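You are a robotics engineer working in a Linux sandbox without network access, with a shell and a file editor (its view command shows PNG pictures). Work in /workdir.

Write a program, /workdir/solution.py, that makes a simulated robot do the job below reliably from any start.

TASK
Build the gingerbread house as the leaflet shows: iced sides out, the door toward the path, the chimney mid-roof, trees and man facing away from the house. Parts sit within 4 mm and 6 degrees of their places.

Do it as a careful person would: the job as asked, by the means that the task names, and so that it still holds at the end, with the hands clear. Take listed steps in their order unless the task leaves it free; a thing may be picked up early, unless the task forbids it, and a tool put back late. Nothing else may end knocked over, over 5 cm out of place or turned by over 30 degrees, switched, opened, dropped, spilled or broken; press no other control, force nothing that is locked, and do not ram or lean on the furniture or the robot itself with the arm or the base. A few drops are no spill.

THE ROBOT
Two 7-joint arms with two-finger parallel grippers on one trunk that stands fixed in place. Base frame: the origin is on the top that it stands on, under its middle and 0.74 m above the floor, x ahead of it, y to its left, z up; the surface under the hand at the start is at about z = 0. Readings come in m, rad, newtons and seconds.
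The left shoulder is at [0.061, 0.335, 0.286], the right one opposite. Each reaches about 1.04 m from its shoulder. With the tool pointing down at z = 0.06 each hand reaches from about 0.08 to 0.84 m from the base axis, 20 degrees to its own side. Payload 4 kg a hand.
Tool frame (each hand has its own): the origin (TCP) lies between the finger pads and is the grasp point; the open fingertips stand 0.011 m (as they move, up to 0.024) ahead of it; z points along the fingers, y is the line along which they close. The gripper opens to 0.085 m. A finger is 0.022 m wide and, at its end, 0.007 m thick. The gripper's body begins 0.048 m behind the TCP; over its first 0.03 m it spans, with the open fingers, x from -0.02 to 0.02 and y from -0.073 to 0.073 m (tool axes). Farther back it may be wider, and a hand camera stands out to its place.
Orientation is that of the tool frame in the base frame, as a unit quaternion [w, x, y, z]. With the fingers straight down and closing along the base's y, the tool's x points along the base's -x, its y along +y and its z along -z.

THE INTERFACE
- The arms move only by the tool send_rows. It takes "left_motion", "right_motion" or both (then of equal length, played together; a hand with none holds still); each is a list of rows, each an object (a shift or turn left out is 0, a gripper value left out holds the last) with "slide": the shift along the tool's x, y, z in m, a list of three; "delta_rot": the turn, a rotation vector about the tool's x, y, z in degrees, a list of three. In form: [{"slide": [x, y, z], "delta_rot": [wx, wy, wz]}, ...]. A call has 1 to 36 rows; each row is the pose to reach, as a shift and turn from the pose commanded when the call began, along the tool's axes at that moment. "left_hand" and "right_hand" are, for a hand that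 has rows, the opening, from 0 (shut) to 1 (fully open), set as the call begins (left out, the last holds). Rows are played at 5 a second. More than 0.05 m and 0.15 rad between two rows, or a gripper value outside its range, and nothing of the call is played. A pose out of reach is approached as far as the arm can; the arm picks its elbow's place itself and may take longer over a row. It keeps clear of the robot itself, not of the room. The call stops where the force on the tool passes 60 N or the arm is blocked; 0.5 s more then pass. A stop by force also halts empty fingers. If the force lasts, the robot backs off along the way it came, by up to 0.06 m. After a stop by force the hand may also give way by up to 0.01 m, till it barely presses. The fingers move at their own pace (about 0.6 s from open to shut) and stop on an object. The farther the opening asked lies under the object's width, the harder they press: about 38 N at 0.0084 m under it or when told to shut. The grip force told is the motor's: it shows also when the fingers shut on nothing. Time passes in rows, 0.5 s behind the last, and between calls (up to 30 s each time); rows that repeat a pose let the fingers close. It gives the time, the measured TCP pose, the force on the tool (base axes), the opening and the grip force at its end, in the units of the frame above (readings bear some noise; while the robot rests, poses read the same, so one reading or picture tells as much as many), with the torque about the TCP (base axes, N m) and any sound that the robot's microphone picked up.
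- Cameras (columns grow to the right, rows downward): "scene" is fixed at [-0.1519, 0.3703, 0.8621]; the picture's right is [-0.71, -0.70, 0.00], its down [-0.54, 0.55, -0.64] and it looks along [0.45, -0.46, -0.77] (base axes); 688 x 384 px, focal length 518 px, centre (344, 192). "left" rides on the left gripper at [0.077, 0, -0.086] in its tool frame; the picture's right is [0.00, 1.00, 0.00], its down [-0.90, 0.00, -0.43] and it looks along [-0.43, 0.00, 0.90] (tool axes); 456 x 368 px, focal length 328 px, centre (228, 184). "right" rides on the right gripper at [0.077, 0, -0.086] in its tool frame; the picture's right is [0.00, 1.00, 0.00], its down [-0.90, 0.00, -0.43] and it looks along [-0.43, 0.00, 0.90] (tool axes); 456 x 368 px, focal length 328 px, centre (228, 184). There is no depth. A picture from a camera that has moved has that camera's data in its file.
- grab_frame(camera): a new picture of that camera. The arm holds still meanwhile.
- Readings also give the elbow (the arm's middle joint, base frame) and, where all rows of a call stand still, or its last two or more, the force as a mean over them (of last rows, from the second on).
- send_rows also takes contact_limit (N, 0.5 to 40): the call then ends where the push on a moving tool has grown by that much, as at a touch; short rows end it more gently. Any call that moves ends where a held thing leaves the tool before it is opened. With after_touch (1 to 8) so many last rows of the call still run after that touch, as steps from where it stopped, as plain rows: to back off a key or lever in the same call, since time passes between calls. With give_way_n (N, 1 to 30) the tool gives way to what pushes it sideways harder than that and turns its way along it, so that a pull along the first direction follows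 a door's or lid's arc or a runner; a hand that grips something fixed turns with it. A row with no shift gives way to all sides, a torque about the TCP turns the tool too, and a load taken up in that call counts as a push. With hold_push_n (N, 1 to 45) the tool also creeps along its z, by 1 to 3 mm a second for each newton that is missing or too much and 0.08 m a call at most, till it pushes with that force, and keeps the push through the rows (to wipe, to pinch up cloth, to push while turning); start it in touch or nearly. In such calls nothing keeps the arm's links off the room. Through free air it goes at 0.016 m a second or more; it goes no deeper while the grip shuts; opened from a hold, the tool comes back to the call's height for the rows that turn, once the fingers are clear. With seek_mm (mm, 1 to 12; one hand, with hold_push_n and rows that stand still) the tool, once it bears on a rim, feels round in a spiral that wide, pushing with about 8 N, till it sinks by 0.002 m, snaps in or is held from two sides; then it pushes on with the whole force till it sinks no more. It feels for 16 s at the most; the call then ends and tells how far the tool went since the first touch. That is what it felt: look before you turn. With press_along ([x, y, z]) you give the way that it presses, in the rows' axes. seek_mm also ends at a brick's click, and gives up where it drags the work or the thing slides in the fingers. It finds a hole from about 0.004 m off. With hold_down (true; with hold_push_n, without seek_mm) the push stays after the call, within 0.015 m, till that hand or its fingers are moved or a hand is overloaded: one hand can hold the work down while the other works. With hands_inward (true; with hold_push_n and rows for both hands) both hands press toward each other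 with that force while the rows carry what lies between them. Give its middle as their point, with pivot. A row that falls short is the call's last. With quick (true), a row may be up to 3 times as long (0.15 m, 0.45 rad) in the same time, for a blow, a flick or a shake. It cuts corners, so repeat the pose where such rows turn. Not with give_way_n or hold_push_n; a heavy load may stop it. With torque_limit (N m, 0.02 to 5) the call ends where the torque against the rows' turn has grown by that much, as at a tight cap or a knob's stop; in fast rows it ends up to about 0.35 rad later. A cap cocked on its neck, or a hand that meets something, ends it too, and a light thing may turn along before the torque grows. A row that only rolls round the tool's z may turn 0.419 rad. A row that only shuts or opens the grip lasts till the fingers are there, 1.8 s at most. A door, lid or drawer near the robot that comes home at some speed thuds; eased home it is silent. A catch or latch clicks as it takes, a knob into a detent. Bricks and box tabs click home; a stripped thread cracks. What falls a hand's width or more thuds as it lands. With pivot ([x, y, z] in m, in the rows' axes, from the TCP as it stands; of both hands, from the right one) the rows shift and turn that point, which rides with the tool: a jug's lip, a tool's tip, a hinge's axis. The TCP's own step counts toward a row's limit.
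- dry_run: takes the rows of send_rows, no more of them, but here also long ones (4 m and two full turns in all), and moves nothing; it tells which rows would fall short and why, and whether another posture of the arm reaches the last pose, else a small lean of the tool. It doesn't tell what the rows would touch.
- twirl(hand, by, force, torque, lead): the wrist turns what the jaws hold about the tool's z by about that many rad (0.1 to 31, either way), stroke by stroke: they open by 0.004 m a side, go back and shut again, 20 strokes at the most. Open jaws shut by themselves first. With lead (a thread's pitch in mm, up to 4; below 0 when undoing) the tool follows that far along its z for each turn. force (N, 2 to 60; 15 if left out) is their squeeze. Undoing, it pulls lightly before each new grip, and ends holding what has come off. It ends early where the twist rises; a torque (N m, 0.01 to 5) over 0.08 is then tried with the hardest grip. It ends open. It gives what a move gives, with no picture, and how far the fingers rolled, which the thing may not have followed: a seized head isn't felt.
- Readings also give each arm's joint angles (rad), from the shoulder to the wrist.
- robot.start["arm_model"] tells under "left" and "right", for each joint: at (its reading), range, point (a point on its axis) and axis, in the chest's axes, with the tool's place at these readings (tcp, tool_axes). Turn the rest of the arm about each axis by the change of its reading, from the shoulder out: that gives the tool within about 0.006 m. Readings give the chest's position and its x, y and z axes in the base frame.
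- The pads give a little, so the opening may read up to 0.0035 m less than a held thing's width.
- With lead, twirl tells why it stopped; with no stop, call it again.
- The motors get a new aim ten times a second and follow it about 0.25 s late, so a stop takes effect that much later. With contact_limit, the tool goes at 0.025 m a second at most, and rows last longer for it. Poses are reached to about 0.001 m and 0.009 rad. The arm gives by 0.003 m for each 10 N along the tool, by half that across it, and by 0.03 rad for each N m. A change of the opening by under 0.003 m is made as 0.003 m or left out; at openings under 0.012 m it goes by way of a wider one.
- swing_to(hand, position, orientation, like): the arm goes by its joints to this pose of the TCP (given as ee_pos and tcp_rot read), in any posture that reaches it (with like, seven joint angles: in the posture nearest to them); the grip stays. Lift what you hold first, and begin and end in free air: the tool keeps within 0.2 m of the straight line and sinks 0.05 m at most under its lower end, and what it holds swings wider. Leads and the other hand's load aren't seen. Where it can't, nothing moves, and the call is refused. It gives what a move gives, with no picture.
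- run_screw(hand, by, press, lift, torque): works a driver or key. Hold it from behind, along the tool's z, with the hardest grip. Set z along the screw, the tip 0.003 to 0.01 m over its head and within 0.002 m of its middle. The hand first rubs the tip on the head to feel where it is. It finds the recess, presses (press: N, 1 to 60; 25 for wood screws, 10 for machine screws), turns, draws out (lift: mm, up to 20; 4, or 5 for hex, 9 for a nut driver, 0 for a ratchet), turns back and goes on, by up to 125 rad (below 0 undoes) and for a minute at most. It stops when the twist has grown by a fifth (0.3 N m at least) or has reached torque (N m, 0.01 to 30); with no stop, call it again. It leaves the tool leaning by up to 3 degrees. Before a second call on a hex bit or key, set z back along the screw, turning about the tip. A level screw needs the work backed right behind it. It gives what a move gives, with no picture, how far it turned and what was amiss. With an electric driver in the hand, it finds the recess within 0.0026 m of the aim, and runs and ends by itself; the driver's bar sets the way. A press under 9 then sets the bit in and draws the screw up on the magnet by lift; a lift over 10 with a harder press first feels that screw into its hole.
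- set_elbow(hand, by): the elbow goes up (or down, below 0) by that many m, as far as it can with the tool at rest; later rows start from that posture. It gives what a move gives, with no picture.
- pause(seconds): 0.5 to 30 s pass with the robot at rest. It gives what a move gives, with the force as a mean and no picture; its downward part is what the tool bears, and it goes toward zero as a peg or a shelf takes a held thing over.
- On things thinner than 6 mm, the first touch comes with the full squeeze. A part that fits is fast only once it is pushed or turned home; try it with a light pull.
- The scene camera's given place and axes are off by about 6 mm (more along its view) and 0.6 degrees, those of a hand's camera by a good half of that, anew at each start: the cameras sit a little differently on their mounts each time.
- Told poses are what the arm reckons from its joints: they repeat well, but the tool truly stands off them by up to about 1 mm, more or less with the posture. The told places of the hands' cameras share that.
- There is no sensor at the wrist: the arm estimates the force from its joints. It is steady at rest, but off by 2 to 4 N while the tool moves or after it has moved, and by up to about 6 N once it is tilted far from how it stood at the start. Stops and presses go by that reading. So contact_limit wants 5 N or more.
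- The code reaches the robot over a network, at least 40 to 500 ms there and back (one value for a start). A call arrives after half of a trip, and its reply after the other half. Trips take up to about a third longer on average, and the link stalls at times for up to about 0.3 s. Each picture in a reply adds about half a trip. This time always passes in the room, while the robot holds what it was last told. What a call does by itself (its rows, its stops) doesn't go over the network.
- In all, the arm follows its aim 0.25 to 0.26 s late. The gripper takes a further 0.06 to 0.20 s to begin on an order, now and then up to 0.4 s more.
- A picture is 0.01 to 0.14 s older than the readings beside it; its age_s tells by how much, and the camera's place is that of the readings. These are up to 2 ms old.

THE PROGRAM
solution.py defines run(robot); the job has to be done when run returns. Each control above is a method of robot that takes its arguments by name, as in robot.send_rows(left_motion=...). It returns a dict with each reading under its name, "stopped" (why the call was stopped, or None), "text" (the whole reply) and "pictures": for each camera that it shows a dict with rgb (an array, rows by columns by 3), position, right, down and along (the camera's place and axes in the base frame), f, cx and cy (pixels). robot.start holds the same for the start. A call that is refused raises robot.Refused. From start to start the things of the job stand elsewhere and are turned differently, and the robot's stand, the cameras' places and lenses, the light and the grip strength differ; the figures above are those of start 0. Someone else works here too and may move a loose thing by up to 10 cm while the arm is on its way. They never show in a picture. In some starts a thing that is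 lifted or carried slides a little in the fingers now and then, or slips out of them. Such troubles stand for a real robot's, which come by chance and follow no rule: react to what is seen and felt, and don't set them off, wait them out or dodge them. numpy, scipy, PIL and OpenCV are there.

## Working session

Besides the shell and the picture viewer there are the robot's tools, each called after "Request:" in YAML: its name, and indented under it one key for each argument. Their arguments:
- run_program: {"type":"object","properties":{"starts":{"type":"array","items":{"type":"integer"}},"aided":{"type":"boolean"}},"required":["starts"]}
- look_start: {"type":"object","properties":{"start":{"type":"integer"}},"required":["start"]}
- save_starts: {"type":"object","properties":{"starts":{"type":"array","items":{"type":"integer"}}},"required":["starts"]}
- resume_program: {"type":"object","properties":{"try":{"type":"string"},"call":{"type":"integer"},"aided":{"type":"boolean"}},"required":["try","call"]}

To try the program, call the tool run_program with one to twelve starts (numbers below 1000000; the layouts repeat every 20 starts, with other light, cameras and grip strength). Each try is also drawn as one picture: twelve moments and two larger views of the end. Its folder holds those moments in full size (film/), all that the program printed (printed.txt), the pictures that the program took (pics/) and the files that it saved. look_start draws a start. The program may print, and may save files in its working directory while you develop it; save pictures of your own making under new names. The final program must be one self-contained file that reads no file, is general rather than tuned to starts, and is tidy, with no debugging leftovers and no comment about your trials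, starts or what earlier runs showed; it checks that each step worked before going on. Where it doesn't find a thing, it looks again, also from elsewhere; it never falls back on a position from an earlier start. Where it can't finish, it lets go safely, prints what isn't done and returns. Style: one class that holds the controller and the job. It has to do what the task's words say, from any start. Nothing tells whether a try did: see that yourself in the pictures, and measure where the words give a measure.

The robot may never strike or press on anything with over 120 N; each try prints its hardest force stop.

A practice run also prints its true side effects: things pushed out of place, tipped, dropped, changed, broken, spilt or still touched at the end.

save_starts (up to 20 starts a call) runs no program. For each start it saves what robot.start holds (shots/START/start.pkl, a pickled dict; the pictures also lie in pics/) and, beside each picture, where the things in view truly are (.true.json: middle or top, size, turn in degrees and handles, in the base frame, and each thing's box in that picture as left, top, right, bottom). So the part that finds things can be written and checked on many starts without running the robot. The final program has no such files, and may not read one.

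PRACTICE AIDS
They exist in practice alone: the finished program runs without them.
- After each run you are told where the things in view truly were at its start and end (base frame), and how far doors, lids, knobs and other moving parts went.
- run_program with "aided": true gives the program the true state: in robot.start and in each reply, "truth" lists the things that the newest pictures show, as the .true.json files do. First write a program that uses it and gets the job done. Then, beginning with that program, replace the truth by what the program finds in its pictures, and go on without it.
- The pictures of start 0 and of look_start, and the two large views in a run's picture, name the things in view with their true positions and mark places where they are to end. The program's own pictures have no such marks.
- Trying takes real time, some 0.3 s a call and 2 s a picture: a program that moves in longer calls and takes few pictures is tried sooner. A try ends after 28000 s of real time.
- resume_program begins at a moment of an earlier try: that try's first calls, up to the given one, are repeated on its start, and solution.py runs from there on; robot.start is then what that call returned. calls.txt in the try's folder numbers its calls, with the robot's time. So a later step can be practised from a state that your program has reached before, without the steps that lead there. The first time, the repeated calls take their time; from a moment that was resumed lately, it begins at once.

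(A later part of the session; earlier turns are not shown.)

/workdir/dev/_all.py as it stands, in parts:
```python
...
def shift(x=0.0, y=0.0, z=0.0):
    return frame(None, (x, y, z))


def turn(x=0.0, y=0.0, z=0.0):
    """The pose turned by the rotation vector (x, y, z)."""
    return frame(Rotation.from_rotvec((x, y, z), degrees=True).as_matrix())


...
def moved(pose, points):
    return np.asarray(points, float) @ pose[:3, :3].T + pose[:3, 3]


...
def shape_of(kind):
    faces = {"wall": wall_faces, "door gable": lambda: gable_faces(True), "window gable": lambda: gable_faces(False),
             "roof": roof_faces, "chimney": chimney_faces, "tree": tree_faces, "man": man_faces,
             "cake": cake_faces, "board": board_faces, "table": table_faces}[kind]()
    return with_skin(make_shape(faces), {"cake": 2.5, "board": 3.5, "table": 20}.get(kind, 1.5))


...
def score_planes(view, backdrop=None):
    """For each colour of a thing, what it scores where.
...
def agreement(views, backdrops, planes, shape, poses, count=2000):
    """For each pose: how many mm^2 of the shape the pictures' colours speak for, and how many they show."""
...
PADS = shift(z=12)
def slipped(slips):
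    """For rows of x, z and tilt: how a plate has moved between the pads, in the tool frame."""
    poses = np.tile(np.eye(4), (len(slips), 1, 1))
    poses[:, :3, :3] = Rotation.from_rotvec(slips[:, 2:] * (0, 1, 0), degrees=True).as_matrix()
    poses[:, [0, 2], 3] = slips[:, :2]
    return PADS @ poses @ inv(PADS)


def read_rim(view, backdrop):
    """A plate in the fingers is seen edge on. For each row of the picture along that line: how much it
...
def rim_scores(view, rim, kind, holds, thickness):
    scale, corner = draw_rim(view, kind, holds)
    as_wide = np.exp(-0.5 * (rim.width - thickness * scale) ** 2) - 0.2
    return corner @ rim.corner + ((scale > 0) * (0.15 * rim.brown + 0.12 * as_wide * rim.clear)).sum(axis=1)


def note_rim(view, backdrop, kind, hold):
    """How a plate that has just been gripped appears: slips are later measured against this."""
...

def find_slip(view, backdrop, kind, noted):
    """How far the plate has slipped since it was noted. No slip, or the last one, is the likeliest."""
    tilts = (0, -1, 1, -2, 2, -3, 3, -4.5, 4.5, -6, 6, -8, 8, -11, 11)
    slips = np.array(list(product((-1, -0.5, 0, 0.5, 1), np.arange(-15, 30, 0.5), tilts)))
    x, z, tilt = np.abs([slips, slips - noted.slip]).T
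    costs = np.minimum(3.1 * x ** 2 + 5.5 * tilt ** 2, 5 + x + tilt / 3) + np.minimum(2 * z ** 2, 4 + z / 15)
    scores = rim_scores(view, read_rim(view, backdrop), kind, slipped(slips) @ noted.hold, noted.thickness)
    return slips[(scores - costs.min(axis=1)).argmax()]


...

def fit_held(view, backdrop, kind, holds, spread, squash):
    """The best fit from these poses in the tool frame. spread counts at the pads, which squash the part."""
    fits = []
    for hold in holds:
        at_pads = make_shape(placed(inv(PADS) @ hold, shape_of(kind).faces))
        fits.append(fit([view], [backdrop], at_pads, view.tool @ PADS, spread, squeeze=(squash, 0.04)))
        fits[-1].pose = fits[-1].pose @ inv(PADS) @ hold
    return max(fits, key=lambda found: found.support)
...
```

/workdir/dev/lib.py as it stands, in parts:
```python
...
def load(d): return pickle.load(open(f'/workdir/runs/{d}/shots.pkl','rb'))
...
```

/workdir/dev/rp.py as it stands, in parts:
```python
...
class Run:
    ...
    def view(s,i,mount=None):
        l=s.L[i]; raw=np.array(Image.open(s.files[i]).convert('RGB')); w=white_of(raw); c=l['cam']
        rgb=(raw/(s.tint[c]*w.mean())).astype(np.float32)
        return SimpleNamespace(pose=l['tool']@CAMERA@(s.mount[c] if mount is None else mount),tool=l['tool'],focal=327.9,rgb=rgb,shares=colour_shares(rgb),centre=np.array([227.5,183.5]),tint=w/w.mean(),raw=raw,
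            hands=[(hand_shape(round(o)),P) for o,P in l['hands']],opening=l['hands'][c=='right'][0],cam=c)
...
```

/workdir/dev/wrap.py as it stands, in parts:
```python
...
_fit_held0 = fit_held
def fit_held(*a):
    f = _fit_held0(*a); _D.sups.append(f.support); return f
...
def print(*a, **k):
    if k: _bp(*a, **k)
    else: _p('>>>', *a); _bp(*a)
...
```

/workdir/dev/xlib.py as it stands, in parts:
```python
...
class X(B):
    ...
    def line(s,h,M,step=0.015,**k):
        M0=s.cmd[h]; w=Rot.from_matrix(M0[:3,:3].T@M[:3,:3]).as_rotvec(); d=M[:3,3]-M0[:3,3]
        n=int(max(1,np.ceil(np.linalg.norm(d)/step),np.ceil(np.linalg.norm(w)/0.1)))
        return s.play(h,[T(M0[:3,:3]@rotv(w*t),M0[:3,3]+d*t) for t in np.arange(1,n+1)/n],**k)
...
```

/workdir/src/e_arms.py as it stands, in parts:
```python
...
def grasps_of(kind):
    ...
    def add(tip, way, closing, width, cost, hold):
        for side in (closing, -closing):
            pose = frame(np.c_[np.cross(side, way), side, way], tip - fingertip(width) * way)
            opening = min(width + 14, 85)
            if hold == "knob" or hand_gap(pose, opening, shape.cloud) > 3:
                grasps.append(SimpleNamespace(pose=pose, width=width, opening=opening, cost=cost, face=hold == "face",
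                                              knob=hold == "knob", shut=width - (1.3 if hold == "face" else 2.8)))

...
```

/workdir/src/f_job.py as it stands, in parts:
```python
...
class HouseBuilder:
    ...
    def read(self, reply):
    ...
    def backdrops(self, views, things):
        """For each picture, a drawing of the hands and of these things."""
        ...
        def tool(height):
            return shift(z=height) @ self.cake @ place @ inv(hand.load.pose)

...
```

View /workdir/view/a.png

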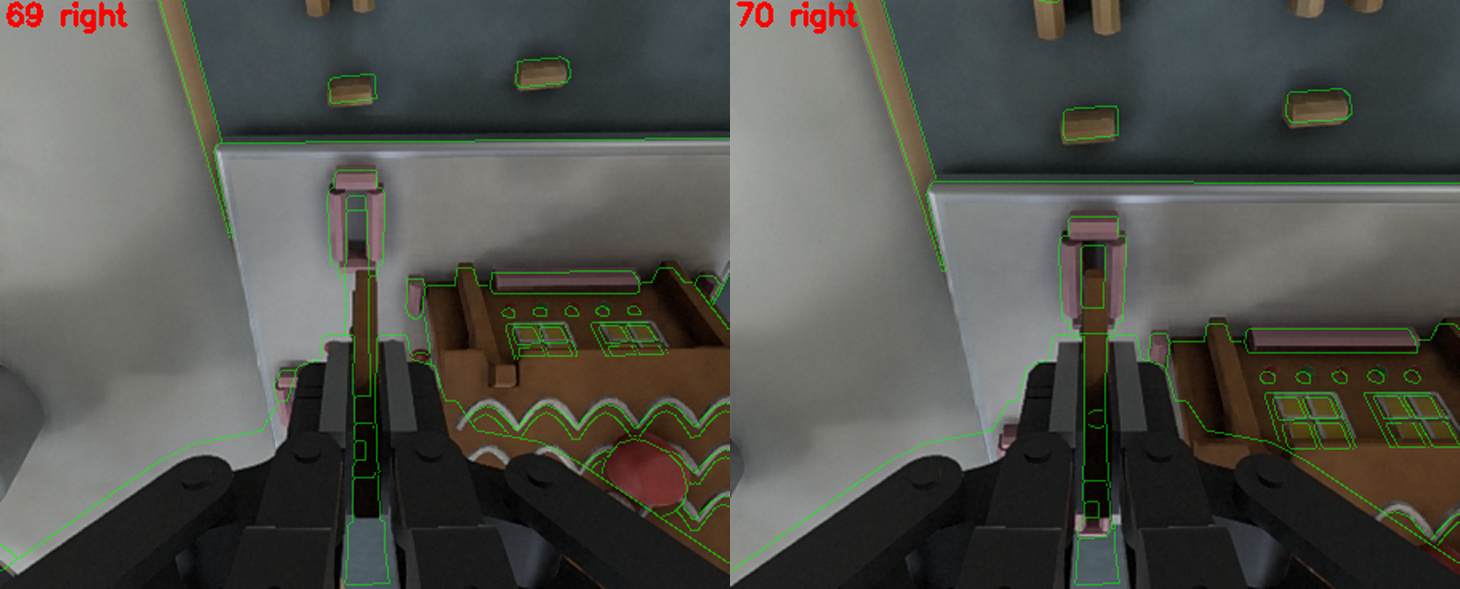

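```bash
cd /workdir && cat > dev/t33.py <<'P'
import re,glob,sys,numpy as np
np.set_printoptions(precision=1,suppress=True)
rows={}
for d in sorted(glob.glob('runs/%s*'%sys.argv[1])):
    L=open(d+'/log.txt').read().split('\n')
    for i,l in enumerate(L):
        if 'miss set_in' not in l: continue
        j=i-2 if 'STOP' not in L[i-2] else i-3
        if ' cake ' not in L[j]: continue
        h=re.search(r'held L\d+ (.*?) \[(.*?)\] (?:\[(.*?)\])? ?sup .*ERR \[(.*?)\] yaw (\S+)/',L[j-1]); c=re.search(r'ERR \[(.*?)\]',L[j])
        if not h or not c: continue
        f=lambda s:np.array(s.split(),float); e=f(h[4])-f(c[1]); a=np.radians(float(h[5])); e=np.array([e[0]*np.cos(a)+e[1]*np.sin(a),-e[0]*np.sin(a)+e[1]*np.cos(a),e[2]])
        m=re.search(r'set_in (\S+) \[(.*?)\]',l)
        rows.setdefault(h[1],[]).append(e)
        if h[1] in sys.argv[2:]: print(d[-2:],h[1],'err',e,'hold',f(h[2])[[0,2,4]],'miss',m[1],f(m[2])[:3])
for k,e in rows.items(): print(k,len(e),np.mean(e,0),np.std(e,0))
P
python dev/t33.py 018 wall
```

```text
40 wall err [ 0.3  0.3 -1.5] hold [-0.8  1.  -0.3] miss 0.49 [ 0.1  0.4 -1.5]
40 wall err [ 1.6 -0.3 -1.1] hold [-0.9  0.8  0.2] miss 2.10 [-0.3 -0.6  6.9]
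40 wall err [ 1.6 -0.2 -0.4] hold [-1.  -0.7  0.2] miss 1.52 [ 0.4 -0.8  4.9]
40 wall err [-0.2 -0.1  0.7] hold [-1.6 -1.7  3.2] miss 1.56 [ 1.  -0.7  5. ]
40 wall err [-0.3 -0.7 -1.2] hold [-1.1  1.   0.1] miss 0.33 [ 0.9  0.  -0.6]
41 wall err [-0.2 -0.3 -0.2] hold [-0.3  0.4 -0.1] miss 0.36 [ 1.  -0.6  0.2]
41 wall err [-0.1 -0.3 -0. ] hold [-0.1  0.5  0.2] miss 0.27 [-0.3 -0.8  0.3]
43 wall err [3.  0.7 0.4] hold [ 2.4 -0.3 -4.5] miss 1.55 [0.9 0.6 5. ]
43 wall err [3.1 0.7 0.5] hold [ 2.2 -2.3 -4.5] miss 1.30 [-0.6  0.9  4.2]
43 wall err [-1.   0.3 -3.1] hold [ 0.2  5.7 -0.3] miss 0.92 [ 0.3  0.9 -2.9]
43 wall err [ 0.7  0.  -2.1] hold [-0.2  2.  -0.1] miss 0.50 [-0.5 -0.6 -1.5]
44 wall err [-0.8  0.2 -0.5] hold [-1.1  1.2  0.2] miss 0.32 [ 1.   0.2 -0.3]
44 wall err [ 0.4 -0.  -0.2] hold [-0.4  0.2  0.2] miss 0.35 [ 0.4 -0.9 -0.7]
47 wall err [ 0.5  0.1 -1.8] hold [-0.6  6.1 -0.3] miss 0.31 [ 0.4 -0.5 -0.7]
47 wall err [ 0.6 -0.  -0.4] hold [-0.2  0.3 -0.2] miss 0.25 [ 0.   0.8 -0.2]
55 wall err [ 0.  -0.5  0.2] hold [-0.1  0.3  0. ] miss 0.33 [-0.6  0.4 -0.8]
55 wall err [ 1.1  0.6 -0.9] hold [-1.   0.3  0.3] miss 0.25 [ 0.4 -0.7 -0.3]
58 wall err [ 0.  -0.2 -0.6] hold [ 0.1  0.5 -0.1] miss 0.46 [-0.1  0.9 -1.2]
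58 wall err [-0.5 -0.3 -1.3] hold [-1.4  1.5  0. ] miss 0.21 [-0.4 -0.5 -0.3]
62 wall err [0.4 0.2 0.4] hold [-0.2 19.8  0.1] miss 0.27 [0.  0.4 0.8]
62 wall err [ 0.9 -0.4 -2. ] hold [-1.5  5.6 -0.1] miss 0.59 [ 0.3  0.6 -1.8]
wall 21 [ 0.5 -0.  -0.7] [1.1 0.4 1. ]
door gable 8 [ 0.  -0.3 -0.4] [0.5 0.5 0.3]
window gable 8 [ 0.   0.3 -0.8] [0.6 0.5 1.7]
roof 16 [ 0.2  0.5 -0.3] [0.7 0.7 0.5]
chimney 8 [ 0.3 -1.   0.3] [0.5 2.  0.5]
tree 16 [-0.4 -0.4 -0.5] [1.8 0.5 0.4]
man 8 [ 0.1 -0.  -0.2] [0.8 0.3 0.4]
```

```bash
cd /workdir && ./lg 018_start43 'held|fingers|close' | head -9; for s in 40 41 43 44 47 55 58 62; do ./lg 018_start$s 'held L' | grep -v chimney | grep -v roof | awk -v s=$s '{print s, $0}' ; done | python -c "
import sys,re,numpy as np
for l in sys.stdin:
    m=re.search(r'\] \[(.*?)\] sup (\S+).*ERR \[(.*?)\]',l); s=np.array(m[1].split(),float); e=np.array(m[3].split(),float)
    if abs(s[2])>0.9 or abs(e[2])>3 or float(m[2])<.7: print(l[:2],l[l.index('held'):].strip())
" | cut -c1-140
```

```text
[97.4 c36] close wall [300.2 226. 12. -0. 0. -91.6] ERR [-0.7 1. -0.8] yaw -91.6/-91.0 tilt 0
[103.1 c38] fingers right ask 4.5 w 5.6 F 4.4
[106.2 c42] held L15 wall [-0.3 0.1 0.6 0.4 0. 0.1] [-0.5 0.5 0.] sup 0.89 w 5.6 ERR [-0.4 0.3 -0.5] yaw -91.6/-91.0 tilt 1
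[111.3 c44] held L16 wall [2.3 -0. -0.3 0. -4.5 0.] [1. -0.5 -4.5] sup 0.89 w 5.6 ERR [2.7 0.3 1.] yaw -1.7/-2.0 tilt 0
[113.0 c46] held L17 wall [2.3 -0. -0.3 -0. -4.5 0.] [1. -0.5 -4.5] sup 0.89 w 5.6 ERR [2.2 0.5 0.] yaw -1.2/-1.0 tilt 5
[115.2 c48] held L18 wall [2.4 -0. -0.3 -0.3 -4.5 0.1] [1. -0.5 -4.5] sup 0.86 w 5.6 ERR [2.7 0.4 0.4] yaw -1.8/-2.0 tilt 5
[118.3 c50] held L19 wall [2.2 0.2 -1.3 -0.2 -4.5 0.2] [1. -1.5 -4.5] sup 0.87 w 5.6 ERR [2.5 0.6 -0.8] yaw -2.0/-2.0 tilt 5
[121.8 c53] held L20 wall [2.2 0.2 -1.8 0.1 -4.5 0.2] [1. -2. -4.5] sup 0.84 w 5.6 ERR [3.3 0. -0.8] yaw -1.4/-1.0 tilt 5
[123.9 c55] held L21 wall [2.2 0.1 -2.3 -0. -4.5 0.2] [1. -2.5 -4.5] sup 0.88 w 5.6 ERR [3. 0.6 0.5] yaw -1.4/-1.0 tilt 5
40 held L29 wall [-1.7 -0.1 -1.2 -0.3 3.2 0.] [-1. -1. 3.] sup 0.90 w 5.6 ERR [0.4 0.2 0.1] yaw 178.5/178.0 tilt 4
40 held L30 wall [-1.7 -0.1 -1.7 -0.4 3.2 -0.] [-1. -1.5 3.] sup 0.95 w 5.6 ERR [-0.4 0.1 -0.3] yaw 179.0/179.0 tilt 1
40 held L31 wall [-1.6 -0.1 -1.7 -0.1 3.2 0.1] [-1. -1.5 3.] sup 0.83 w 5.6 ERR [0.3 0.4 0.7] yaw 178.5/179.0 tilt 1
40 held L32 wall [-2.3 -0.1 -2.7 -0.2 6.2 0.1] [-1. -2.5 6.] sup 0.93 w 5.6 ERR [0. 0.3 1.2] yaw 178.5/179.0 tilt 3
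40 held L92 tree [-0.5 -0.1 -0. -0. 0.1 -0.] [0. 0. 0.] sup 0.69 w 5.6 ERR [0.9 0.2 -0.1] yaw -92.0/-92.0 tilt 0
40 held L94 tree [-1. -0.1 -0. 0.1 0.1 -0.1] [-0.5 0. 0.] sup 0.65 w 5.6 ERR [1. -0.7 -0.4] yaw -91.6/-92.0 tilt 0
41 held L41 window gable [-0.1 -0.1 5.5 0. -0. 0.2] [-0.5 5.5 0.] sup 0.96 w 5.9 ERR [0.5 1.9 -5.3] yaw 86.0/86.0 tilt 0
41 held L42 window gable [-0.6 0.1 6. -0. -0. 0.1] [-1. 6. 0.] sup 0.59 w 5.9 ERR [-0.3 2.5 -5.6] yaw 86.9/87.0 tilt 0
41 held L68 tree [0.1 0.1 0. -0.1 -0.1 0.1] [0. 0. 0.] sup 0.60 w 5.9 ERR [-0.1 -0.2 -0.6] yaw -91.3/-91.0 tilt 1
41 held L70 tree [-0. 0.1 0. -0.1 -0.1 0.1] [0. 0. 0.] sup 0.62 w 5.9 ERR [-0.5 0.3 -0.5] yaw -93.5/-93.0 tilt 0
41 held L87 man [0.5 -0.2 -0.2 0.3 -0. -0.1] [0. 19. 0.] sup 0.47 w 5.9 ERR [0.6 1.1 -1.7] yaw -93.0/-93.0 tilt 1
43 held L16 wall [2.3 -0. -0.3 0. -4.5 0.] [1. -0.5 -4.5] sup 0.89 w 5.6 ERR [2.7 0.3 1.] yaw -1.7/-2.0 tilt 0
43 held L17 wall [2.3 -0. -0.3 -0. -4.5 0.] [1. -0.5 -4.5] sup 0.89 w 5.6 ERR [2.2 0.5 0.] yaw -1.2/-1.0 tilt 5
43 held L18 wall [2.4 -0. -0.3 -0.3 -4.5 0.1] [1. -0.5 -4.5] sup 0.86 w 5.6 ERR [2.7 0.4 0.4] yaw -1.8/-2.0 tilt 5
43 held L19 wall [2.2 0.2 -1.3 -0.2 -4.5 0.2] [1. -1.5 -4.5] sup 0.87 w 5.6 ERR [2.5 0.6 -0.8] yaw -2.0/-2.0 tilt 5
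43 held L20 wall [2.2 0.2 -1.8 0.1 -4.5 0.2] [1. -2. -4.5] sup 0.84 w 5.6 ERR [3.3 0. -0.8] yaw -1.4/-1.0 tilt 5
43 held L21 wall [2.2 0.1 -2.3 -0. -4.5 0.2] [1. -2.5 -4.5] sup 0.88 w 5.6 ERR [3. 0.6 0.5] yaw -1.4/-1.0 tilt 5
43 held L22 wall [2.3 0.3 -2.8 0.1 -4.5 0.2] [1. -3. -4.5] sup 0.85 w 5.6 ERR [3.3 0.1 -1.6] yaw -1.4/-1.0 tilt 5
43 held L39 wall [0.1 -0.1 6.2 -0.1 -0.3 0.1] [0. 6.5 0.] sup 0.97 w 5.6 ERR [-1.9 1. -3.5] yaw -1.7/-2.0 tilt 5
43 held L40 wall [0.2 -0.1 6.2 -0. -0.3 0.1] [0. 6.5 0.] sup 0.96 w 5.6 ERR [-2.1 0.1 -3.9] yaw -1.4/-1.0 tilt 0
43 held L41 wall [0.2 -0.1 5.7 -0. -0.3 0.1] [0. 6. 0.] sup 0.98 w 5.6 ERR [-1.5 0.2 -3.1] yaw -1.4/-1.0 tilt 0
43 held L42 wall [0.7 -0.2 5.2 -0.2 -0.3 0.1] [0.5 5.5 0.] sup 0.93 w 5.6 ERR [-1.2 0. -3.7] yaw -1.4/-1.0 tilt 0
43 held L109 tree [-0.5 0. 0.4 0. 0. -0.] [-0.5 0. 0.] sup 0.56 w 5.6 ERR [-1.3 -1. -0.8] yaw -91.4/-91.0 tilt 0
43 held L115 tree [0.6 -0. -0.4 0.1 -0.1 -0.] [0. 0. 0.] sup 0.63 w 5.6 ERR [0.3 1.1 -0.6] yaw -91.4/-91.0 tilt 0
43 held L127 man [0.4 0.1 -4.2 -0. -0.3 0.] [0.5 -3.5 0.] sup 0.67 w 5.6 ERR [0.7 -0.2 1.] yaw -91.2/-91.0 tilt 0
47 held L69 tree [-0.1 -0.1 7.7 0. 0.2 -0.] [0. 7.5 0.] sup 0.61 w 5.6 ERR [3. -0.4 -1.5] yaw -6.3/-6.0 tilt 2
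55 held L108 tree [0.2 -0. 0.5 -0.1 0. -0.] [0. 0. 0.] sup 0.63 w 5.9 ERR [1. 1.1 -1.1] yaw -89.7/-90.0 tilt 0
58 held L93 tree [-0.1 -0.1 0. 0.1 -0.3 -0.1] [0. 0. 0.] sup 0.59 w 6.1 ERR [0.7 1. -1.1] yaw -89.7/-90.0 tilt 0
62 held L69 tree [-0.7 -0.2 1. 0. -0.4 -0.1] [0. 0. 0.] sup 0.66 w 5.6 ERR [-0.9 -0.3 -0.1] yaw -90.3/-90.0 tilt 0
62 held L77 tree [-0.2 -0. 0.9 0. 0.1 -0.] [0. 0. 0.] sup 0.64 w 5.6 ERR [-0.3 0.8 -0.6] yaw -91.1/-91.0 tilt 0
62 held L99 man [-0.6 -0.1 -0.1 0.2 0.3 -0.1] [0. 0. 0.] sup 0.66 w 5.6 ERR [-0.7 0.4 -0.3] yaw -91.2/-91.0 tilt 0
```

```bash
cd /workdir && sed -i "s/^for k in KINDS.*/for k in []:/; s/m=re.search(r'held L%d (.\*?) \\\\\[(.\*?)\\\\\] sup (\\\\S+) len (\\\\S+) w/XX/" dev/t21.py && cat > dev/t21.py <<'P'
from dev.rp import *
import re
# dataset of held views
D=[]
for run in sys.argv[1:]:
    R=Run(run); prev=None
    for i,l in enumerate(R.L):
        if not l['load'] or not l['truth']: continue
        kind=l['load']; ts=[t for t in l['truth'] if t['name']=='gingerbread '+kind]
        if not ts: continue
        t=min(ts,key=lambda t:norm(np.array(t['centre'])*1000-l['tool'][:3,3]))
        g=l['grasp']; mid=shape_of(kind).middle*(1,kind=='roof',1)
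        dev=moved(inv(l['tool']),np.array(t['centre'])*1000)-moved(inv(g['pose']),mid)
        D.append(dict(run=run,i=i,kind=kind,by=l['by'],dev=dev,tilt=t.get('tilt'),face=g['face'],centre=np.array(t['centre'])*1000))
        if prev and prev['i']==i-1 and norm(dev-prev['dev'])>3: print(run[-2:],i,kind,l['by'],'step',(dev-prev['dev']).round(1),'down',-l['tool'][2,:3].round(2),'tilt',prev['tilt'],t.get('tilt'))
        prev=D[-1]
pickle.dump(D,open('/tmp/held3.pkl','wb'))
P
python -m dev.t21 $(cd runs; ls -d 018*)
```

```text
43 16 wall set_in step [ 3.8 -0.7  0.5] down [ 0. -0.  1.] tilt 1 0
43 39 wall pick step [0.1 1.3 4.1] down [0.08 0.   1.  ] tilt 5 5
43 64 window gable set_in step [-3.3  0.2  0.4] down [-0.  0.  1.] tilt 0 1
43 78 roof set_in step [-1.6 -1.4  3.2] down [0.   0.64 0.77] tilt 0 38
47 16 wall set_in step [0.2 0.4 5.9] down [-0.01  0.    1.  ] tilt 0 0
47 69 tree set_in step [1.9 0.3 5.3] down [ 0.26 -0.    0.96] tilt 0 2
55 40 window gable set_in step [-1.5 -3.2 -0.5] down [ 0. -0.  1.] tilt 0 0
55 47 roof set_in step [-3.  -0.2 -0.7] down [0.   0.64 0.77] tilt 0 40
55 68 roof set_in step [ 2.1 -2.3  3.9] down [0.   0.64 0.77] tilt 0 39
62 15 wall pick step [ 0.2 -0.1 20. ] down [ 0. -0.  1.] tilt 1 0
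62 24 wall set_in step [ 1.1 -2.7  3.9] down [-0.01  0.    1.  ] tilt 0 0
62 47 roof set_in step [ 0.3 -0.4  6.2] down [-0.   -0.64  0.77] tilt 0 38
62 55 roof set_in step [-0.6  2.2  4.6] down [0.01 0.64 0.77] tilt 0 39
```

```bash
cd /workdir && cat > dev/t34.py <<'P'
from dev.rp import *
ims=[]
for a in sys.argv[1:]:
    r,idx=a.split(':'); R=Run(r)
    for i in map(int,idx.split(',')):
        im=(255*(bgr(R.view(i))/255)**.6).astype(np.uint8)[:,188:268]; im=cv2.resize(im,None,fx=2,fy=2,interpolation=cv2.INTER_CUBIC)
        for y in range(0,736,40): cv2.line(im,(0,y),(8,y),(0,255,0))
        cv2.putText(im,'%s/%d'%(r[-2:],i),(10,15),0,.5,(0,0,255),2); ims.append(im)
cv2.imwrite('view/a.png',np.hstack(ims))
P
python -m dev.t34 018_start43:14,15,16,17,18 018_start43:62,63,64,65; ./lg 018_start43 'held L6[2-7]|miss' | sed -n '8,20p'
```

```text
[312.7 c158] miss set_in 0.17 [-0.5 -0.3 0.1 -0.1 -0. 0.1]
[320.6 c163] miss check 0.10 [-0.3 0.1 -0.1 0.3 -0.1 0.]
[337.5 c175] held L63 window gable [-0.3 0.1 -0.1 0. 0. -0.2] [0. 0. 0.] sup 0.91 w 5.6 ERR [-0.5 1.9 0.2] yaw -90.9/-91.0 tilt 0
[347.1 c178] held L64 window gable [-0.5 0.1 0.4 -0.1 0. -0.2] [0. 0.5 0.] sup 0.96 w 5.6 ERR [0.5 1.2 0.1] yaw 88.8/89.0 tilt 1
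[349.4 c180] held L65 window gable [-0.5 0.1 0.4 -0.1 0. -0.2] [0. 0.5 0.] sup 0.98 w 5.6 ERR [-0.1 1.7 -0.4] yaw 88.8/89.0 tilt 0
[357.2 c183] held L66 window gable [-0.4 0.1 0.4 0. 0. -0.3] [0. 0.5 0.] sup 0.92 w 5.6 ERR [0.4 0.8 -0.8] yaw 88.9/89.0 tilt 1
[357.2 c183] miss set_in 0.42 [-1. -0.8 -0.6 0.6 0.1 0.1]
[364.9 c188] miss check 0.34 [-0.1 0.8 -0.8 0.2 -0.3 -0.1]
[401.9 c207] miss set_in 0.28 [-0.4 -0. 0.8 -0.3 0.1 -0.2]
[410.7 c212] miss check 0.30 [-0.3 -0.9 0. -0.4 0.2 -0.4]
[457.9 c233] miss set_in 0.53 [-0.8 -0.9 1.3 0.3 0.1 -0.9]
[466.6 c238] miss check 0.44 [-1.4 0.3 -0.1 -0.9 0.1 -0.2]
[580.6 c297] miss set_in 0.21 [-0.4 -0.5 -0.3 -0.2 -0.2 -0.3]
```

View /workdir/view/a.png

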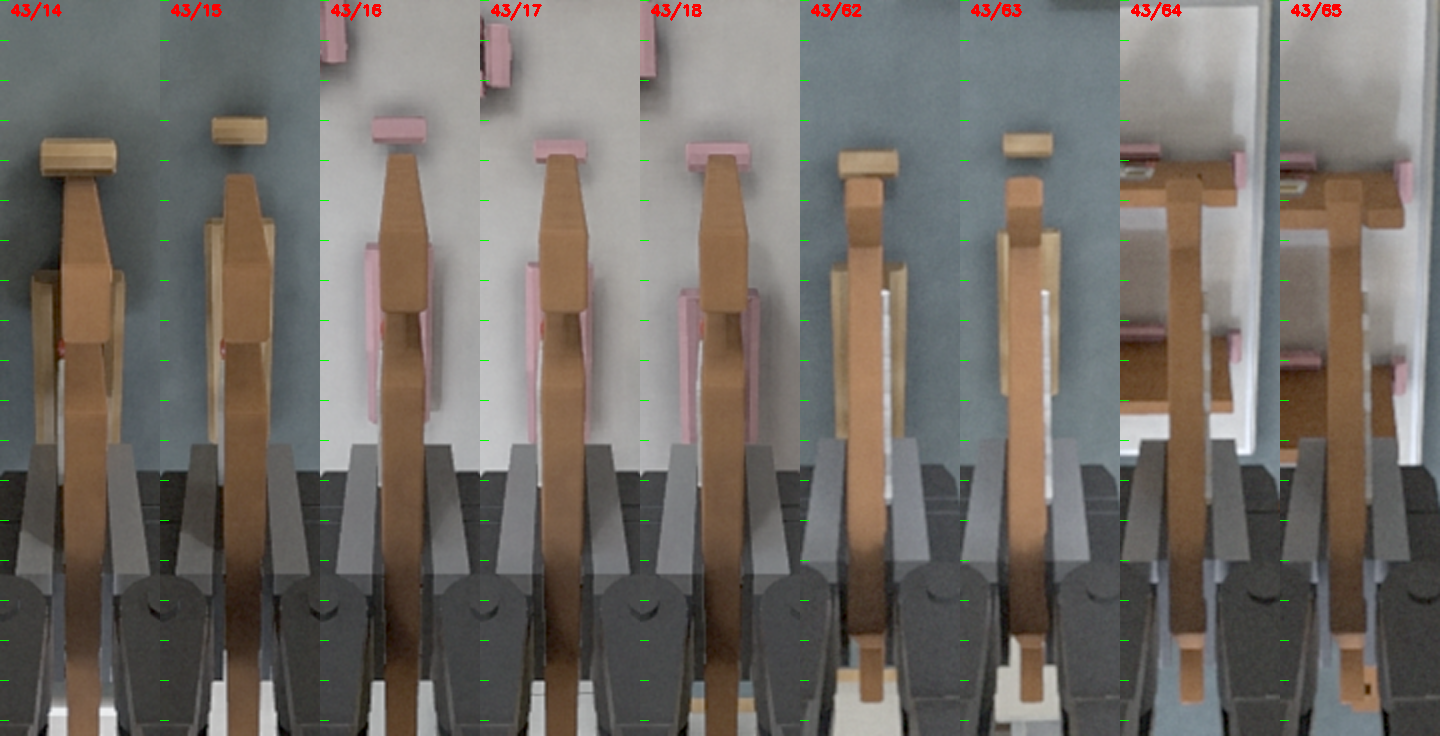

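```bash
cd /workdir && python - <<'P'
from dev.ed import *
cut(D,'def find_slip(','def fit_held(','''def find_slip(view, backdrop, kind, noted, pressed):
    """How far the plate has slipped since it was noted.

    Most likely it sits as it did. Else it has slid, rather downward than sideways; it tilts only when pressed on something.
    """
    slips = noted.slip * (0, 0, 1) + np.mgrid[-14:14:57j, -8:29:38j, -1:1:3j].reshape(3, -1).T
    if pressed:
        slips = np.r_[slips, noted.slip + np.mgrid[-2:2:9j, -12:1:14j, -9:9:19j].reshape(3, -1).T]
    rests = np.array([noted.slip, (0, 0, 0)])
    x, z, tilt = np.moveaxis(slips - rests[:, None], 2, 0)
    down_x, _, down_z = -view.tool[2, :3]
    slid = 4 + np.hypot(x, z) / 15 + np.minimum(3 * (x * down_z - z * down_x) ** 2 + 3 * (x * down_x + z * down_z < 0), 3)
    pushed = np.where(pressed & (z <= 0), 3 + np.abs(x) + np.abs(z) / 5 + np.abs(tilt) / 3, np.inf)
    costs = np.r_[3 * x ** 2 + 2 * z ** 2 + 5 * tilt ** 2, slid + 5 * tilt ** 2, pushed[:1]]
    scores = rim_scores(view, read_rim(view, backdrop), kind, slipped(slips) @ noted.hold, noted.thickness)
    case, best = np.unravel_index((scores - costs).argmax(), costs.shape)
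    return rests[case] if case < 2 else slips[best]


def likely_holds(view, backdrop, kind, grasp):
    """The likeliest poses in the tool frame of a part that may have slid or turned far between the pads."""
    slips = (product((-6, 0, 6), (0, 6), range(-24, 25, 8), range(-48, 49, 6)) if grasp.hold == "knob" else
             product(range(-12, 13, 4), range(-4, 17, 4), range(-40, 41, 5) if grasp.hold == "edge" else [0], [0]))
    holds = np.array([shift(x, 0, z) @ PADS @ turn(y=tilt) @ turn(z=roll) @ inv(grasp.pose @ PADS) for x, z, tilt, roll in slips])
    gains = agreement([view], [backdrop], [score_planes(view, backdrop)], shape_of(kind), view.tool @ holds, 600)[0]
    return holds[np.argsort(-gains)[:7]]


''')
sub(D,'''def fit_held(view, backdrop, kind, holds, spread, squash):''','''def fit_held(view, backdrop, kind, holds, spread, squeeze):''')
sub(D,'squeeze=(squash, 0.04)))','squeeze=squeeze))')
sub(E,'''cost=cost, face=hold == "face",
                                              knob=hold == "knob", shut=''','''cost=cost, hold=hold,
                                              shut=''')
P
cat > dev/t29.py <<'P'
from dev.rp import *
D=[x for f in sys.argv[1].split(',') for x in pickle.load(open(f,'rb'))]
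rng=np.random.default_rng(0); res={}; t0=time.time(); RR={}; last=None
for x in D:
    if not x['face'] or (x['run']=='016_start33' and x['i']>121): continue
    R=RR.get(x['run']) or Run(x['run']); RR={x['run']:R}; l=R.L[x['i']]; g=SimpleNamespace(**l['grasp'])
    v=R.view(x['i']); held=min((t for t in l['things'] if t[0]==x['kind']),key=lambda t:norm(t[1][:3,3]-v.tool[:3,3]))
    bd=HouseBuilder.backdrops(None,[v],[t for t in l['things'] if t is not held])[0]; mid=shape_of(x['kind']).middle*(1,0,1)
    if x['by']==('pick' if x['run']<'017' else 'grip'):
        N=note_rim(v,bd,x['kind'],inv(g.pose)); d0=x['dev']; A0=N.hold; slip=np.zeros(3); last=v.tool[2,3]; continue
    goal=dict(wall=22,tree=22,man=22).get(x['kind'],22); pressed=x['by']=='set_in' and moved(v.tool@inv(g.pose),(0,0,0))[2]<goal+9
    for mode in ('slid','side','still'):
        N.hold={'still':np.eye(4),'slid':shift(z=-rng.uniform(4,20)),'side':shift(x=rng.uniform(3,8)*rng.choice((-1,1)))}[mode]@A0
        N.slip=slip if mode=='still' else np.zeros(3)
        if mode!='still' and (pressed or norm(slip)>0): continue
        s=find_slip(v,bd,x['kind'],N,pressed); P=slipped(s[None])[0]@N.hold
        if mode=='still':
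            err=moved(P,mid)-moved(A0,mid)-(x['dev']-d0)
            if norm(s-slip)>0 or norm(err[[0,2]])>3.5: print(mode,x['run'][-2:],x['i'],x['kind'],'P'*int(pressed),s,'true',x['dev']-d0,x['tilt'])
            slip=s
        else: err=moved(P,mid)-moved(A0,mid); err[1]=s[2]
        res.setdefault((x['kind'],mode),[]).append(err)
for k,e in sorted(res.items()):
    e=np.array(e); print(k,len(e),'x',np.percentile(abs(e[:,0]),[50,90,100]),'z',np.percentile(abs(e[:,2]),[50,90,100]),'bad',((abs(e[:,2])>3.5)|(abs(e[:,0])>2)).sum())
print(time.time()-t0)
P
(OMP_NUM_THREADS=1 python -m dev.t29 /tmp/held.pkl > /tmp/o1 2>&1 &  OMP_NUM_THREADS=1 python -m dev.t29 /tmp/held3.pkl > /tmp/o2 2>&1; wait); cat /tmp/o1 /tmp/o2 | sed 's/  */ /g'
```

```text
still 31 27 wall P [-1. -1. 0.] true [-0.35 2.21 -4.15] 0
still 31 85 tree P [-0.5 -2. 0. ] true [-1.03 -1.02 -1.26] 0
still 31 89 tree P [-2.5 -2. 0. ] true [-2.39 -0.65 -2.04] 0
still 31 159 man P [ 0. -2. -5.] true [-0.64 0.18 -1.2 ] 0
still 33 121 man P [ 0. -2. 6.] true [-0.98 0.66 -0.23] 5
still 34 27 wall P [-0.5 -1. -5. ] true [ 1.87 0.71 -1.61] 4
still 34 36 wall P [-0.5 -1. 2. ] true [ 0.12 -2.24 -0.29] 4
still 34 38 wall P [-0.5 -1. -2. ] true [ 0.32 -2.47 -0.74] 3
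still 42 27 wall P [-0.5 0. 1. ] true [-0.78 -1.34 -0.75] 0
still 42 33 wall [-0.5 7. 0. ] true [-0.71 -0.02 4.25] 1
still 42 34 wall P [-0.5 7. 0. ] true [-0.66 -0.75 2.86] 0
still 42 35 wall [-0.5 7. 0. ] true [-0.28 -0.4 2.56] 1
still 42 36 wall [-0.5 7. 0. ] true [-0.19 -0.44 3.39] 1
still 42 37 wall P [-0.5 7. 0. ] true [-0.55 0.28 2.36] 0
still 42 49 window gable [-0.5 10. 0. ] true [-1.48 0.77 8.15] 1
still 42 72 tree P [ 0. -2. -2.] true [-0.07 0.2 -0.64] 1
still 42 90 man P [-0.5 0. -3. ] true [ 0.82 1.86 -1.9 ] 1
('door gable', 'side') 17 x [0.19 0.64 0.82] z [0. 1. 1.] bad 0
('door gable', 'slid') 17 x [0. 0.5 0.5] z [0.34 1.16 1.2 ] bad 0
('door gable', 'still') 25 x [0.34 1.06 1.54] z [0.31 0.69 0.86] bad 0
('man', 'side') 17 x [0.83 3.62 4.54] z [1. 5. 6.] bad 5
('man', 'slid') 17 x [2. 3. 5.] z [ 2.35 5.09 16.94] bad 8
('man', 'still') 26 x [0.53 2.73 3.79] z [0.35 1.42 1.85] bad 5
('tree', 'side') 34 x [0.48 2.87 9.89] z [ 1. 5.1 10. ] bad 5
('tree', 'slid') 34 x [0.5 1.5 3.5] z [0.48 2.95 5.49] bad 3
('tree', 'still') 51 x [0.34 0.71 1.14] z [0.48 1.11 1.79] bad 0
('wall', 'side') 31 x [0.94 1.28 1.84] z [ 1. 3. 10.] bad 3
('wall', 'slid') 31 x [0.5 1.5 1.5] z [1.07 2.64 6.28] bad 2
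('wall', 'still') 56 x [0.62 1.9 2.78] z [0.52 2.54 4.64] bad 10
('window gable', 'side') 11 x [0.17 0.82 1.75] z [ 0. 2. 15.] bad 1
('window gable', 'slid') 11 x [0. 0.5 0.5] z [ 0.6 1.25 10.84] bad 1
('window gable', 'still') 18 x [1.23 2.25 2.51] z [0.33 1.88 2.15] bad 4
134.78381252288818
still 40 26 wall P [ 0. -1. 1.] true [-0.26 0.81 0.62] 1
still 40 29 wall P [-1. -1. 4.] true [-0.4 0.93 0.14] 4
still 40 32 wall P [-2. -3. 5.] true [ 0.56 0.96 -0.35] 3
still 40 58 door gable P [ 0. 0. -2.] true [-0.09 -0.4 0.03] 0
still 41 41 window gable [-0.5 6. 0. ] true [ 2.26 -0.51 0.32] 0
still 41 42 window gable P [-0.5 6. 0. ] true [ 2.33 -1.1 0.5 ] 0
still 41 87 man P [ 0. -2. -6.] true [ 0.15 0.45 -1.92] 1
still 43 16 wall [2.5 3. 0. ] true [ 3.82 -1.44 0.97] 0
still 43 19 wall P [3. 0. 0.] true [ 3.63 -1.49 -1.63] 5
still 43 22 wall P [ 3.5 -3. 0. ] true [ 4.54 -1.01 -3.9 ] 5
still 43 39 wall [-1. 8. 0.] true [0.06 1.34 4.09] 5
still 43 40 wall [-1. 8. 0.] true [0.56 0.54 3.82] 0
still 43 41 wall [-1. 8. 0.] true [0.11 0.59 4.15] 0
still 43 42 wall P [0.5 5. 0. ] true [0.26 0.34 3.07] 0
still 43 65 window gable [0. 0. 0.] true [-3.63 0.26 -0.18] 0
still 43 127 man P [ 0.5 -3. 2. ] true [-0.23 0.08 -2.86] 0
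still 44 16 wall [-2.5 4. 0. ] true [0.65 0.77 1.24] 0
still 44 17 wall [-2.5 4. 0. ] true [-0.13 0.45 0.92] 1
still 44 18 wall P [0. 0. 0.] true [0.17 1.19 0.32] 0
still 44 34 door gable P [-0.5 -1. -1. ] true [-0.21 0.04 -1.12] 0
still 44 88 man P [-0.5 -1. 2. ] true [-0.9 -0.27 -1.31] 0
still 47 16 wall [-0.5 6. 0. ] true [-0.25 0.88 5.94] 0
still 47 69 tree [1.5 6. 0. ] true [2.05 0.88 5.38] 2
still 58 104 man P [-0.5 -2. 0. ] true [ 0.16 0.25 -1.91] 0
still 62 15 wall [ 0. 19. 0.] true [ 0.2 -0.09 20.03] 0
still 62 24 wall [-0.5 5. 0. ] true [ 1.05 -3.04 4.42] 0
still 62 102 man P [ 0. -1. -7.] true [ 1.16 0.4 -0.45] 0
('door gable', 'side') 24 x [0.14 0.47 4.37] z [0. 1. 3.] bad 1
('door gable', 'slid') 24 x [0. 0.5 0.5] z [0.43 1.13 2.97] bad 0
('door gable', 'still') 32 x [0.39 0.81 1.39] z [0.28 0.54 1.61] bad 0
('man', 'side') 29 x [1.76 3.65 7.08] z [ 3. 7.2 17. ] bad 13
('man', 'slid') 29 x [1. 3.1 6. ] z [1.66 5.76 9.67] bad 9
('man', 'still') 38 x [0.48 0.97 3.04] z [0.31 0.65 2.88] bad 1
('tree', 'side') 55 x [0.76 2.39 3.2 ] z [1. 3. 8.] bad 12
('tree', 'slid') 55 x [0.5 2.5 4. ] z [0.73 3.01 7.66] bad 9
('tree', 'still') 72 x [0.35 1.03 1.78] z [0.34 0.95 1.78] bad 0
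('wall', 'side') 46 x [0.71 1.64 6.66] z [ 1. 3.5 18. ] bad 8
('wall', 'slid') 46 x [0.5 0.75 9.5 ] z [ 0.73 3.59 11.74] bad 7
('wall', 'still') 82 x [0.68 1.54 3.15] z [0.64 2.06 4.18] bad 5
('window gable', 'side') 24 x [0.17 0.8 3.64] z [0. 1.7 6. ] bad 3
('window gable', 'slid') 24 x [0. 0.5 1. ] z [0.32 0.94 6.61] bad 2
('window gable', 'still') 32 x [1.05 2.75 3.63] z [0.34 0.75 5.68] bad 8
181.47599864006042
```

```bash
cd /workdir && sed -i "s/'slid':shift(z=-rng.uniform(4,20))/'slid':shift(*rng.uniform(4,20)*v.tool[2,:3])/; s/if norm(s-slip)>0 or norm(err\[\[0,2\]\])>3.5: print/if not pressed and norm(s-slip)>0: print/" dev/t29.py && sed -i 's/(x \* down_x + z \* down_z < 0), 3)/(x * down_x + z * down_z < 0), 4.5)/; s/+ 3 \* (x \* down_x + z/+ 9 * (x * down_x + z/' src/d_vision.py && (OMP_NUM_THREADS=1 python -m dev.t29 /tmp/held.pkl > /tmp/o1 2>&1 &  OMP_NUM_THREADS=1 python -m dev.t29 /tmp/held3.pkl > /tmp/o2 2>&1; wait); cat /tmp/o1 /tmp/o2 | sed 's/  */ /g' | grep -v "'still'"
```

```text
still 42 33 wall [-0.5 7. 0. ] true [-0.71 -0.02 4.25] 1
still 42 49 window gable [-0.5 10. 0. ] true [-1.48 0.77 8.15] 1
('door gable', 'side') 17 x [0.19 0.64 0.82] z [0. 1. 1.] bad 0
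('door gable', 'slid') 17 x [0.11 0.52 0.54] z [0.33 1.19 1.27] bad 0
('man', 'side') 17 x [2.45 4.22 4.54] z [3. 7.4 9. ] bad 9
('man', 'slid') 17 x [0.27 0.41 3.19] z [ 0.67 1.37 12.75] bad 1
('tree', 'side') 34 x [0.55 4.69 9.89] z [ 1. 7.4 15. ] bad 9
('tree', 'slid') 34 x [0.22 0.55 3.28] z [0.34 0.83 6.74] bad 1
('wall', 'side') 31 x [0.94 1.28 1.84] z [ 1. 3. 10.] bad 3
('wall', 'slid') 31 x [0.47 0.75 1.76] z [0.96 2.65 6.28] bad 2
('window gable', 'side') 11 x [0.17 0.82 1.75] z [ 0. 2. 15.] bad 1
('window gable', 'slid') 11 x [0.41 0.53 0.57] z [ 0.6 2.04 10.84] bad 1
110.75778198242188
still 41 41 window gable [-0.5 6. 0. ] true [ 2.26 -0.51 0.32] 0
still 43 16 wall [2.5 3. 0. ] true [ 3.82 -1.44 0.97] 0
still 43 39 wall [0. 6. 0.] true [0.06 1.34 4.09] 5
still 44 16 wall [-2.5 4. 0. ] true [0.65 0.77 1.24] 0
still 47 16 wall [-0.5 6. 0. ] true [-0.25 0.88 5.94] 0
still 47 69 tree [1.5 6. 0. ] true [2.05 0.88 5.38] 2
still 62 15 wall [ 0. 19. 0.] true [ 0.2 -0.09 20.03] 0
still 62 24 wall [-0.5 5. 0. ] true [ 1.05 -3.04 4.42] 0
('door gable', 'side') 24 x [0.15 0.58 4.37] z [0. 1. 3.] bad 2
('door gable', 'slid') 24 x [0.02 0.07 0.61] z [0.4 1.01 2.97] bad 0
('man', 'side') 29 x [2.09 4.6 7.08] z [ 3. 7.2 17. ] bad 16
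('man', 'slid') 29 x [0.21 2.27 6.04] z [ 0.46 2.89 10.46] bad 4
('tree', 'side') 55 x [0.81 2.97 7.5 ] z [1. 3. 8.] bad 15
('tree', 'slid') 55 x [0.06 0.49 1.76] z [0.27 0.68 6.09] bad 1
('wall', 'side') 46 x [0.71 2.15 6.66] z [ 1. 3.5 18. ] bad 9
('wall', 'slid') 46 x [ 0.41 0.55 11.46] z [ 0.69 3.73 10.74] bad 6
('window gable', 'side') 24 x [0.17 0.8 5.46] z [0. 1.7 6. ] bad 3
('window gable', 'slid') 24 x [0.04 0.53 1.01] z [0.25 0.73 6.61] bad 2
164.1289975643158
```

```bash
cd /workdir && grep -n "\.face\b\|\.knob\b\|\.hold\b" src/*.py && sed -n '/def behind_load/,/def carry_out/p' src/f_job.py && sed -n '/def track_cake/,/def refit/p' src/f_job.py
```

```text
src/d_vision.py:345:    scores = rim_scores(view, read_rim(view, backdrop), kind, slipped(slips) @ noted.hold, noted.thickness)
src/d_vision.py:352:    slips = (product((-6, 0, 6), (0, 6), range(-24, 25, 8), range(-48, 49, 6)) if grasp.hold == "knob" else
src/d_vision.py:353:             product(range(-12, 13, 4), range(-4, 17, 4), range(-40, 41, 5) if grasp.hold == "edge" else [0], [0]))
src/f_job.py:522:                if grasp.face:
src/f_job.py:597:            depth = 4 if hand.grasp.face and step.kind != "roof" else 1.5
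    def behind_load(self, hand, view):
        return view, self.backdrops([view], self.things([hand.load.part]))[0], hand.load.part.kind

    def measure_load(self, hand, view):
        """Finds how the part sits in the fingers."""
        load, seen = hand.load, self.behind_load(hand, view)
        squash = min(hand.opening / hand.grasp.width, 1) - 1.01
        if load.rim:
            load.rim.slip = find_slip(*seen, load.rim)
            found = fit_held(*seen, slipped(load.rim.slip[None]) @ load.first, (0.5, 0.5, 0.1, 0.7, 0.1, 0.7), squash)
        else:
            found = fit_held(*seen, [load.first], (1, 0.7, 1, 1.5, 1.5, 1.5), squash)
            shifted = fit_held(*seen, [load.first, *likely_holds(*seen, hand.grasp)], (4, 1, 4, 6, 6, 6), squash)
            if shifted.support > found.support + 0.07:
                found, load.first = shifted, inv(view.tool) @ shifted.pose
        if found.support < 0.5:
            raise Setback(f"the {load.part.kind} sits badly in the hand") if hand.squeeze > 1 else self.dropped(hand)
        load.pose, load.part.pose = inv(view.tool) @ found.pose, found.pose

    def pick(self, hand, part, grasp):
        self.travel(hand, part.pose @ grasp.pose @ shift(z=-HOVER))
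        self.grip(hand, part, grasp)
        self.move(hand, shift(z=20) @ hand.pose, 6)
        self.move(hand, shift(z=max(self.lifts(self.bulk(hand), [hand.pose])[0], 10)) @ hand.pose, 25)
        self.measure_load(hand, self.look(hand))

    def hand_over(self, giver, step):
        taker, part = self.other(giver), giver.load.part
        cost, grasp, pose = self.meeting(giver, giver.grasp, inv(giver.load.pose), part, step)
        if np.isinf(cost):
            raise Setback(f"the {part.kind} cannot be handed over")
        self.travel(giver, pose @ inv(giver.load.pose))
        self.measure_load(giver, self.look(giver))
        self.travel(taker, part.pose @ grasp.pose @ shift(z=-120))
        self.move(taker, part.pose @ grasp.pose @ shift(z=-HOVER))
        self.grip(taker, part, grasp)
        self.withdraw(giver, 120)
        self.park(giver)
        self.measure_load(taker, self.look(taker))

    def set_in(self, hand, step):
        """Lines the load up over its place, lowers it till it is seated and lets go."""
        part = hand.load.part

        def goal():
            grasp = SimpleNamespace(**{**vars(hand.grasp), "pose": inv(hand.load.pose)})
            cost, pose = self.best_goal(hand, grasp, step, self.obstacles([part]), 0)
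            if np.isinf(cost):
                raise Setback(f"the {part.kind} has moved in the fingers so that it cannot be set in")
            return pose @ shift(z=1.3 if step.kind == "roof" else 0)

        def tool(height):
            return shift(z=height) @ self.cake @ place @ inv(hand.load.pose)

        place = goal()
        self.travel(hand, tool(step.entry + 40))
        for _ in range(3):
            for height, allowed in ((40, 4), (6, 1.5)):
                for _ in range(3):
                    if norm(offset(hand.pose, tool(step.entry + height))) > 2:
                        self.move(hand, tool(step.entry + height), 10)
                    view = self.look(hand)
                    self.measure_load(hand, view)
                    self.track_cake([view], step)
                    error = (self.cake @ place)[:2, 3] - part.pose[:2, 3]
                    if norm(np.r_[error, offset(part.pose, self.cake @ place)[3:]]) < allowed:
                        break
                    goal()
            depth = 4 if hand.grasp.face and step.kind != "roof" else 1.5
            self.play(hand, between(hand.pose, tool(step.entry + 3), 3) + between(tool(step.entry + 3), tool(3), 3)
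                      + between(tool(3), tool(-depth), 1.5), contact_limit=6)
            self.measure_load(hand, self.look(hand))
            if self.miss(step, part.pose) < 1.4:
                break
            self.move(hand, shift(z=step.entry + 15 + (self.cake @ place - part.pose)[2, 3]) @ hand.pose, 5)
        else:
            raise Setback(f"the {part.kind} does not go into its place")
        self.withdraw(hand)
        return part

    def check(self, hand, part, step):
        """Measures a part that was just set in, from where the hand is and from its side."""
        views = [self.look(hand)]
        middle = moved(part.pose, shape_of(part.kind).middle)
        outward = -part.pose[:3, 1]
        yaw = np.degrees(np.arctan2(-outward[1], -outward[0]))
        side = self.look_at(hand, middle, 200, yaw) or self.look_at(hand, middle, 200, yaw + 180)
        views += [side] if side else []
        self.track_cake(views, step)
        found = self.refit(part, views, (3, 3, 3, 3, 3, 3))
        part.pose = found.pose
        if not found.sure or self.miss(step, part.pose) > 1:
            raise Setback(f"the {part.kind} is not in its place")
        self.tick_off()

    def carry_out(self, step):
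    def track_cake(self, views, step):
        """Measures the cake board anew, together with the parts that the step rests on."""
        under = self.steps[:step.rests_on]
        shape = make_shape(shape_of("cake").faces
                           + [face for each in under for face in placed(each.poses[0], shape_of(each.kind).faces)])
        things = [thing for thing in self.things([each.part for each in under]) if thing[0] != "cake"]
        found = fit(views, self.backdrops(views, things), shape, self.cake, (3, 3, 0.5, 0.1, 0.1, 2), (10, 6, 4, 2))
        if found.support < 0.55:
            raise Setback("the cake board or the house is not as it was")
        self.put_cake(levelled(found.pose, CAKE_TOP))

    def refit(self, part, views, spread):
```

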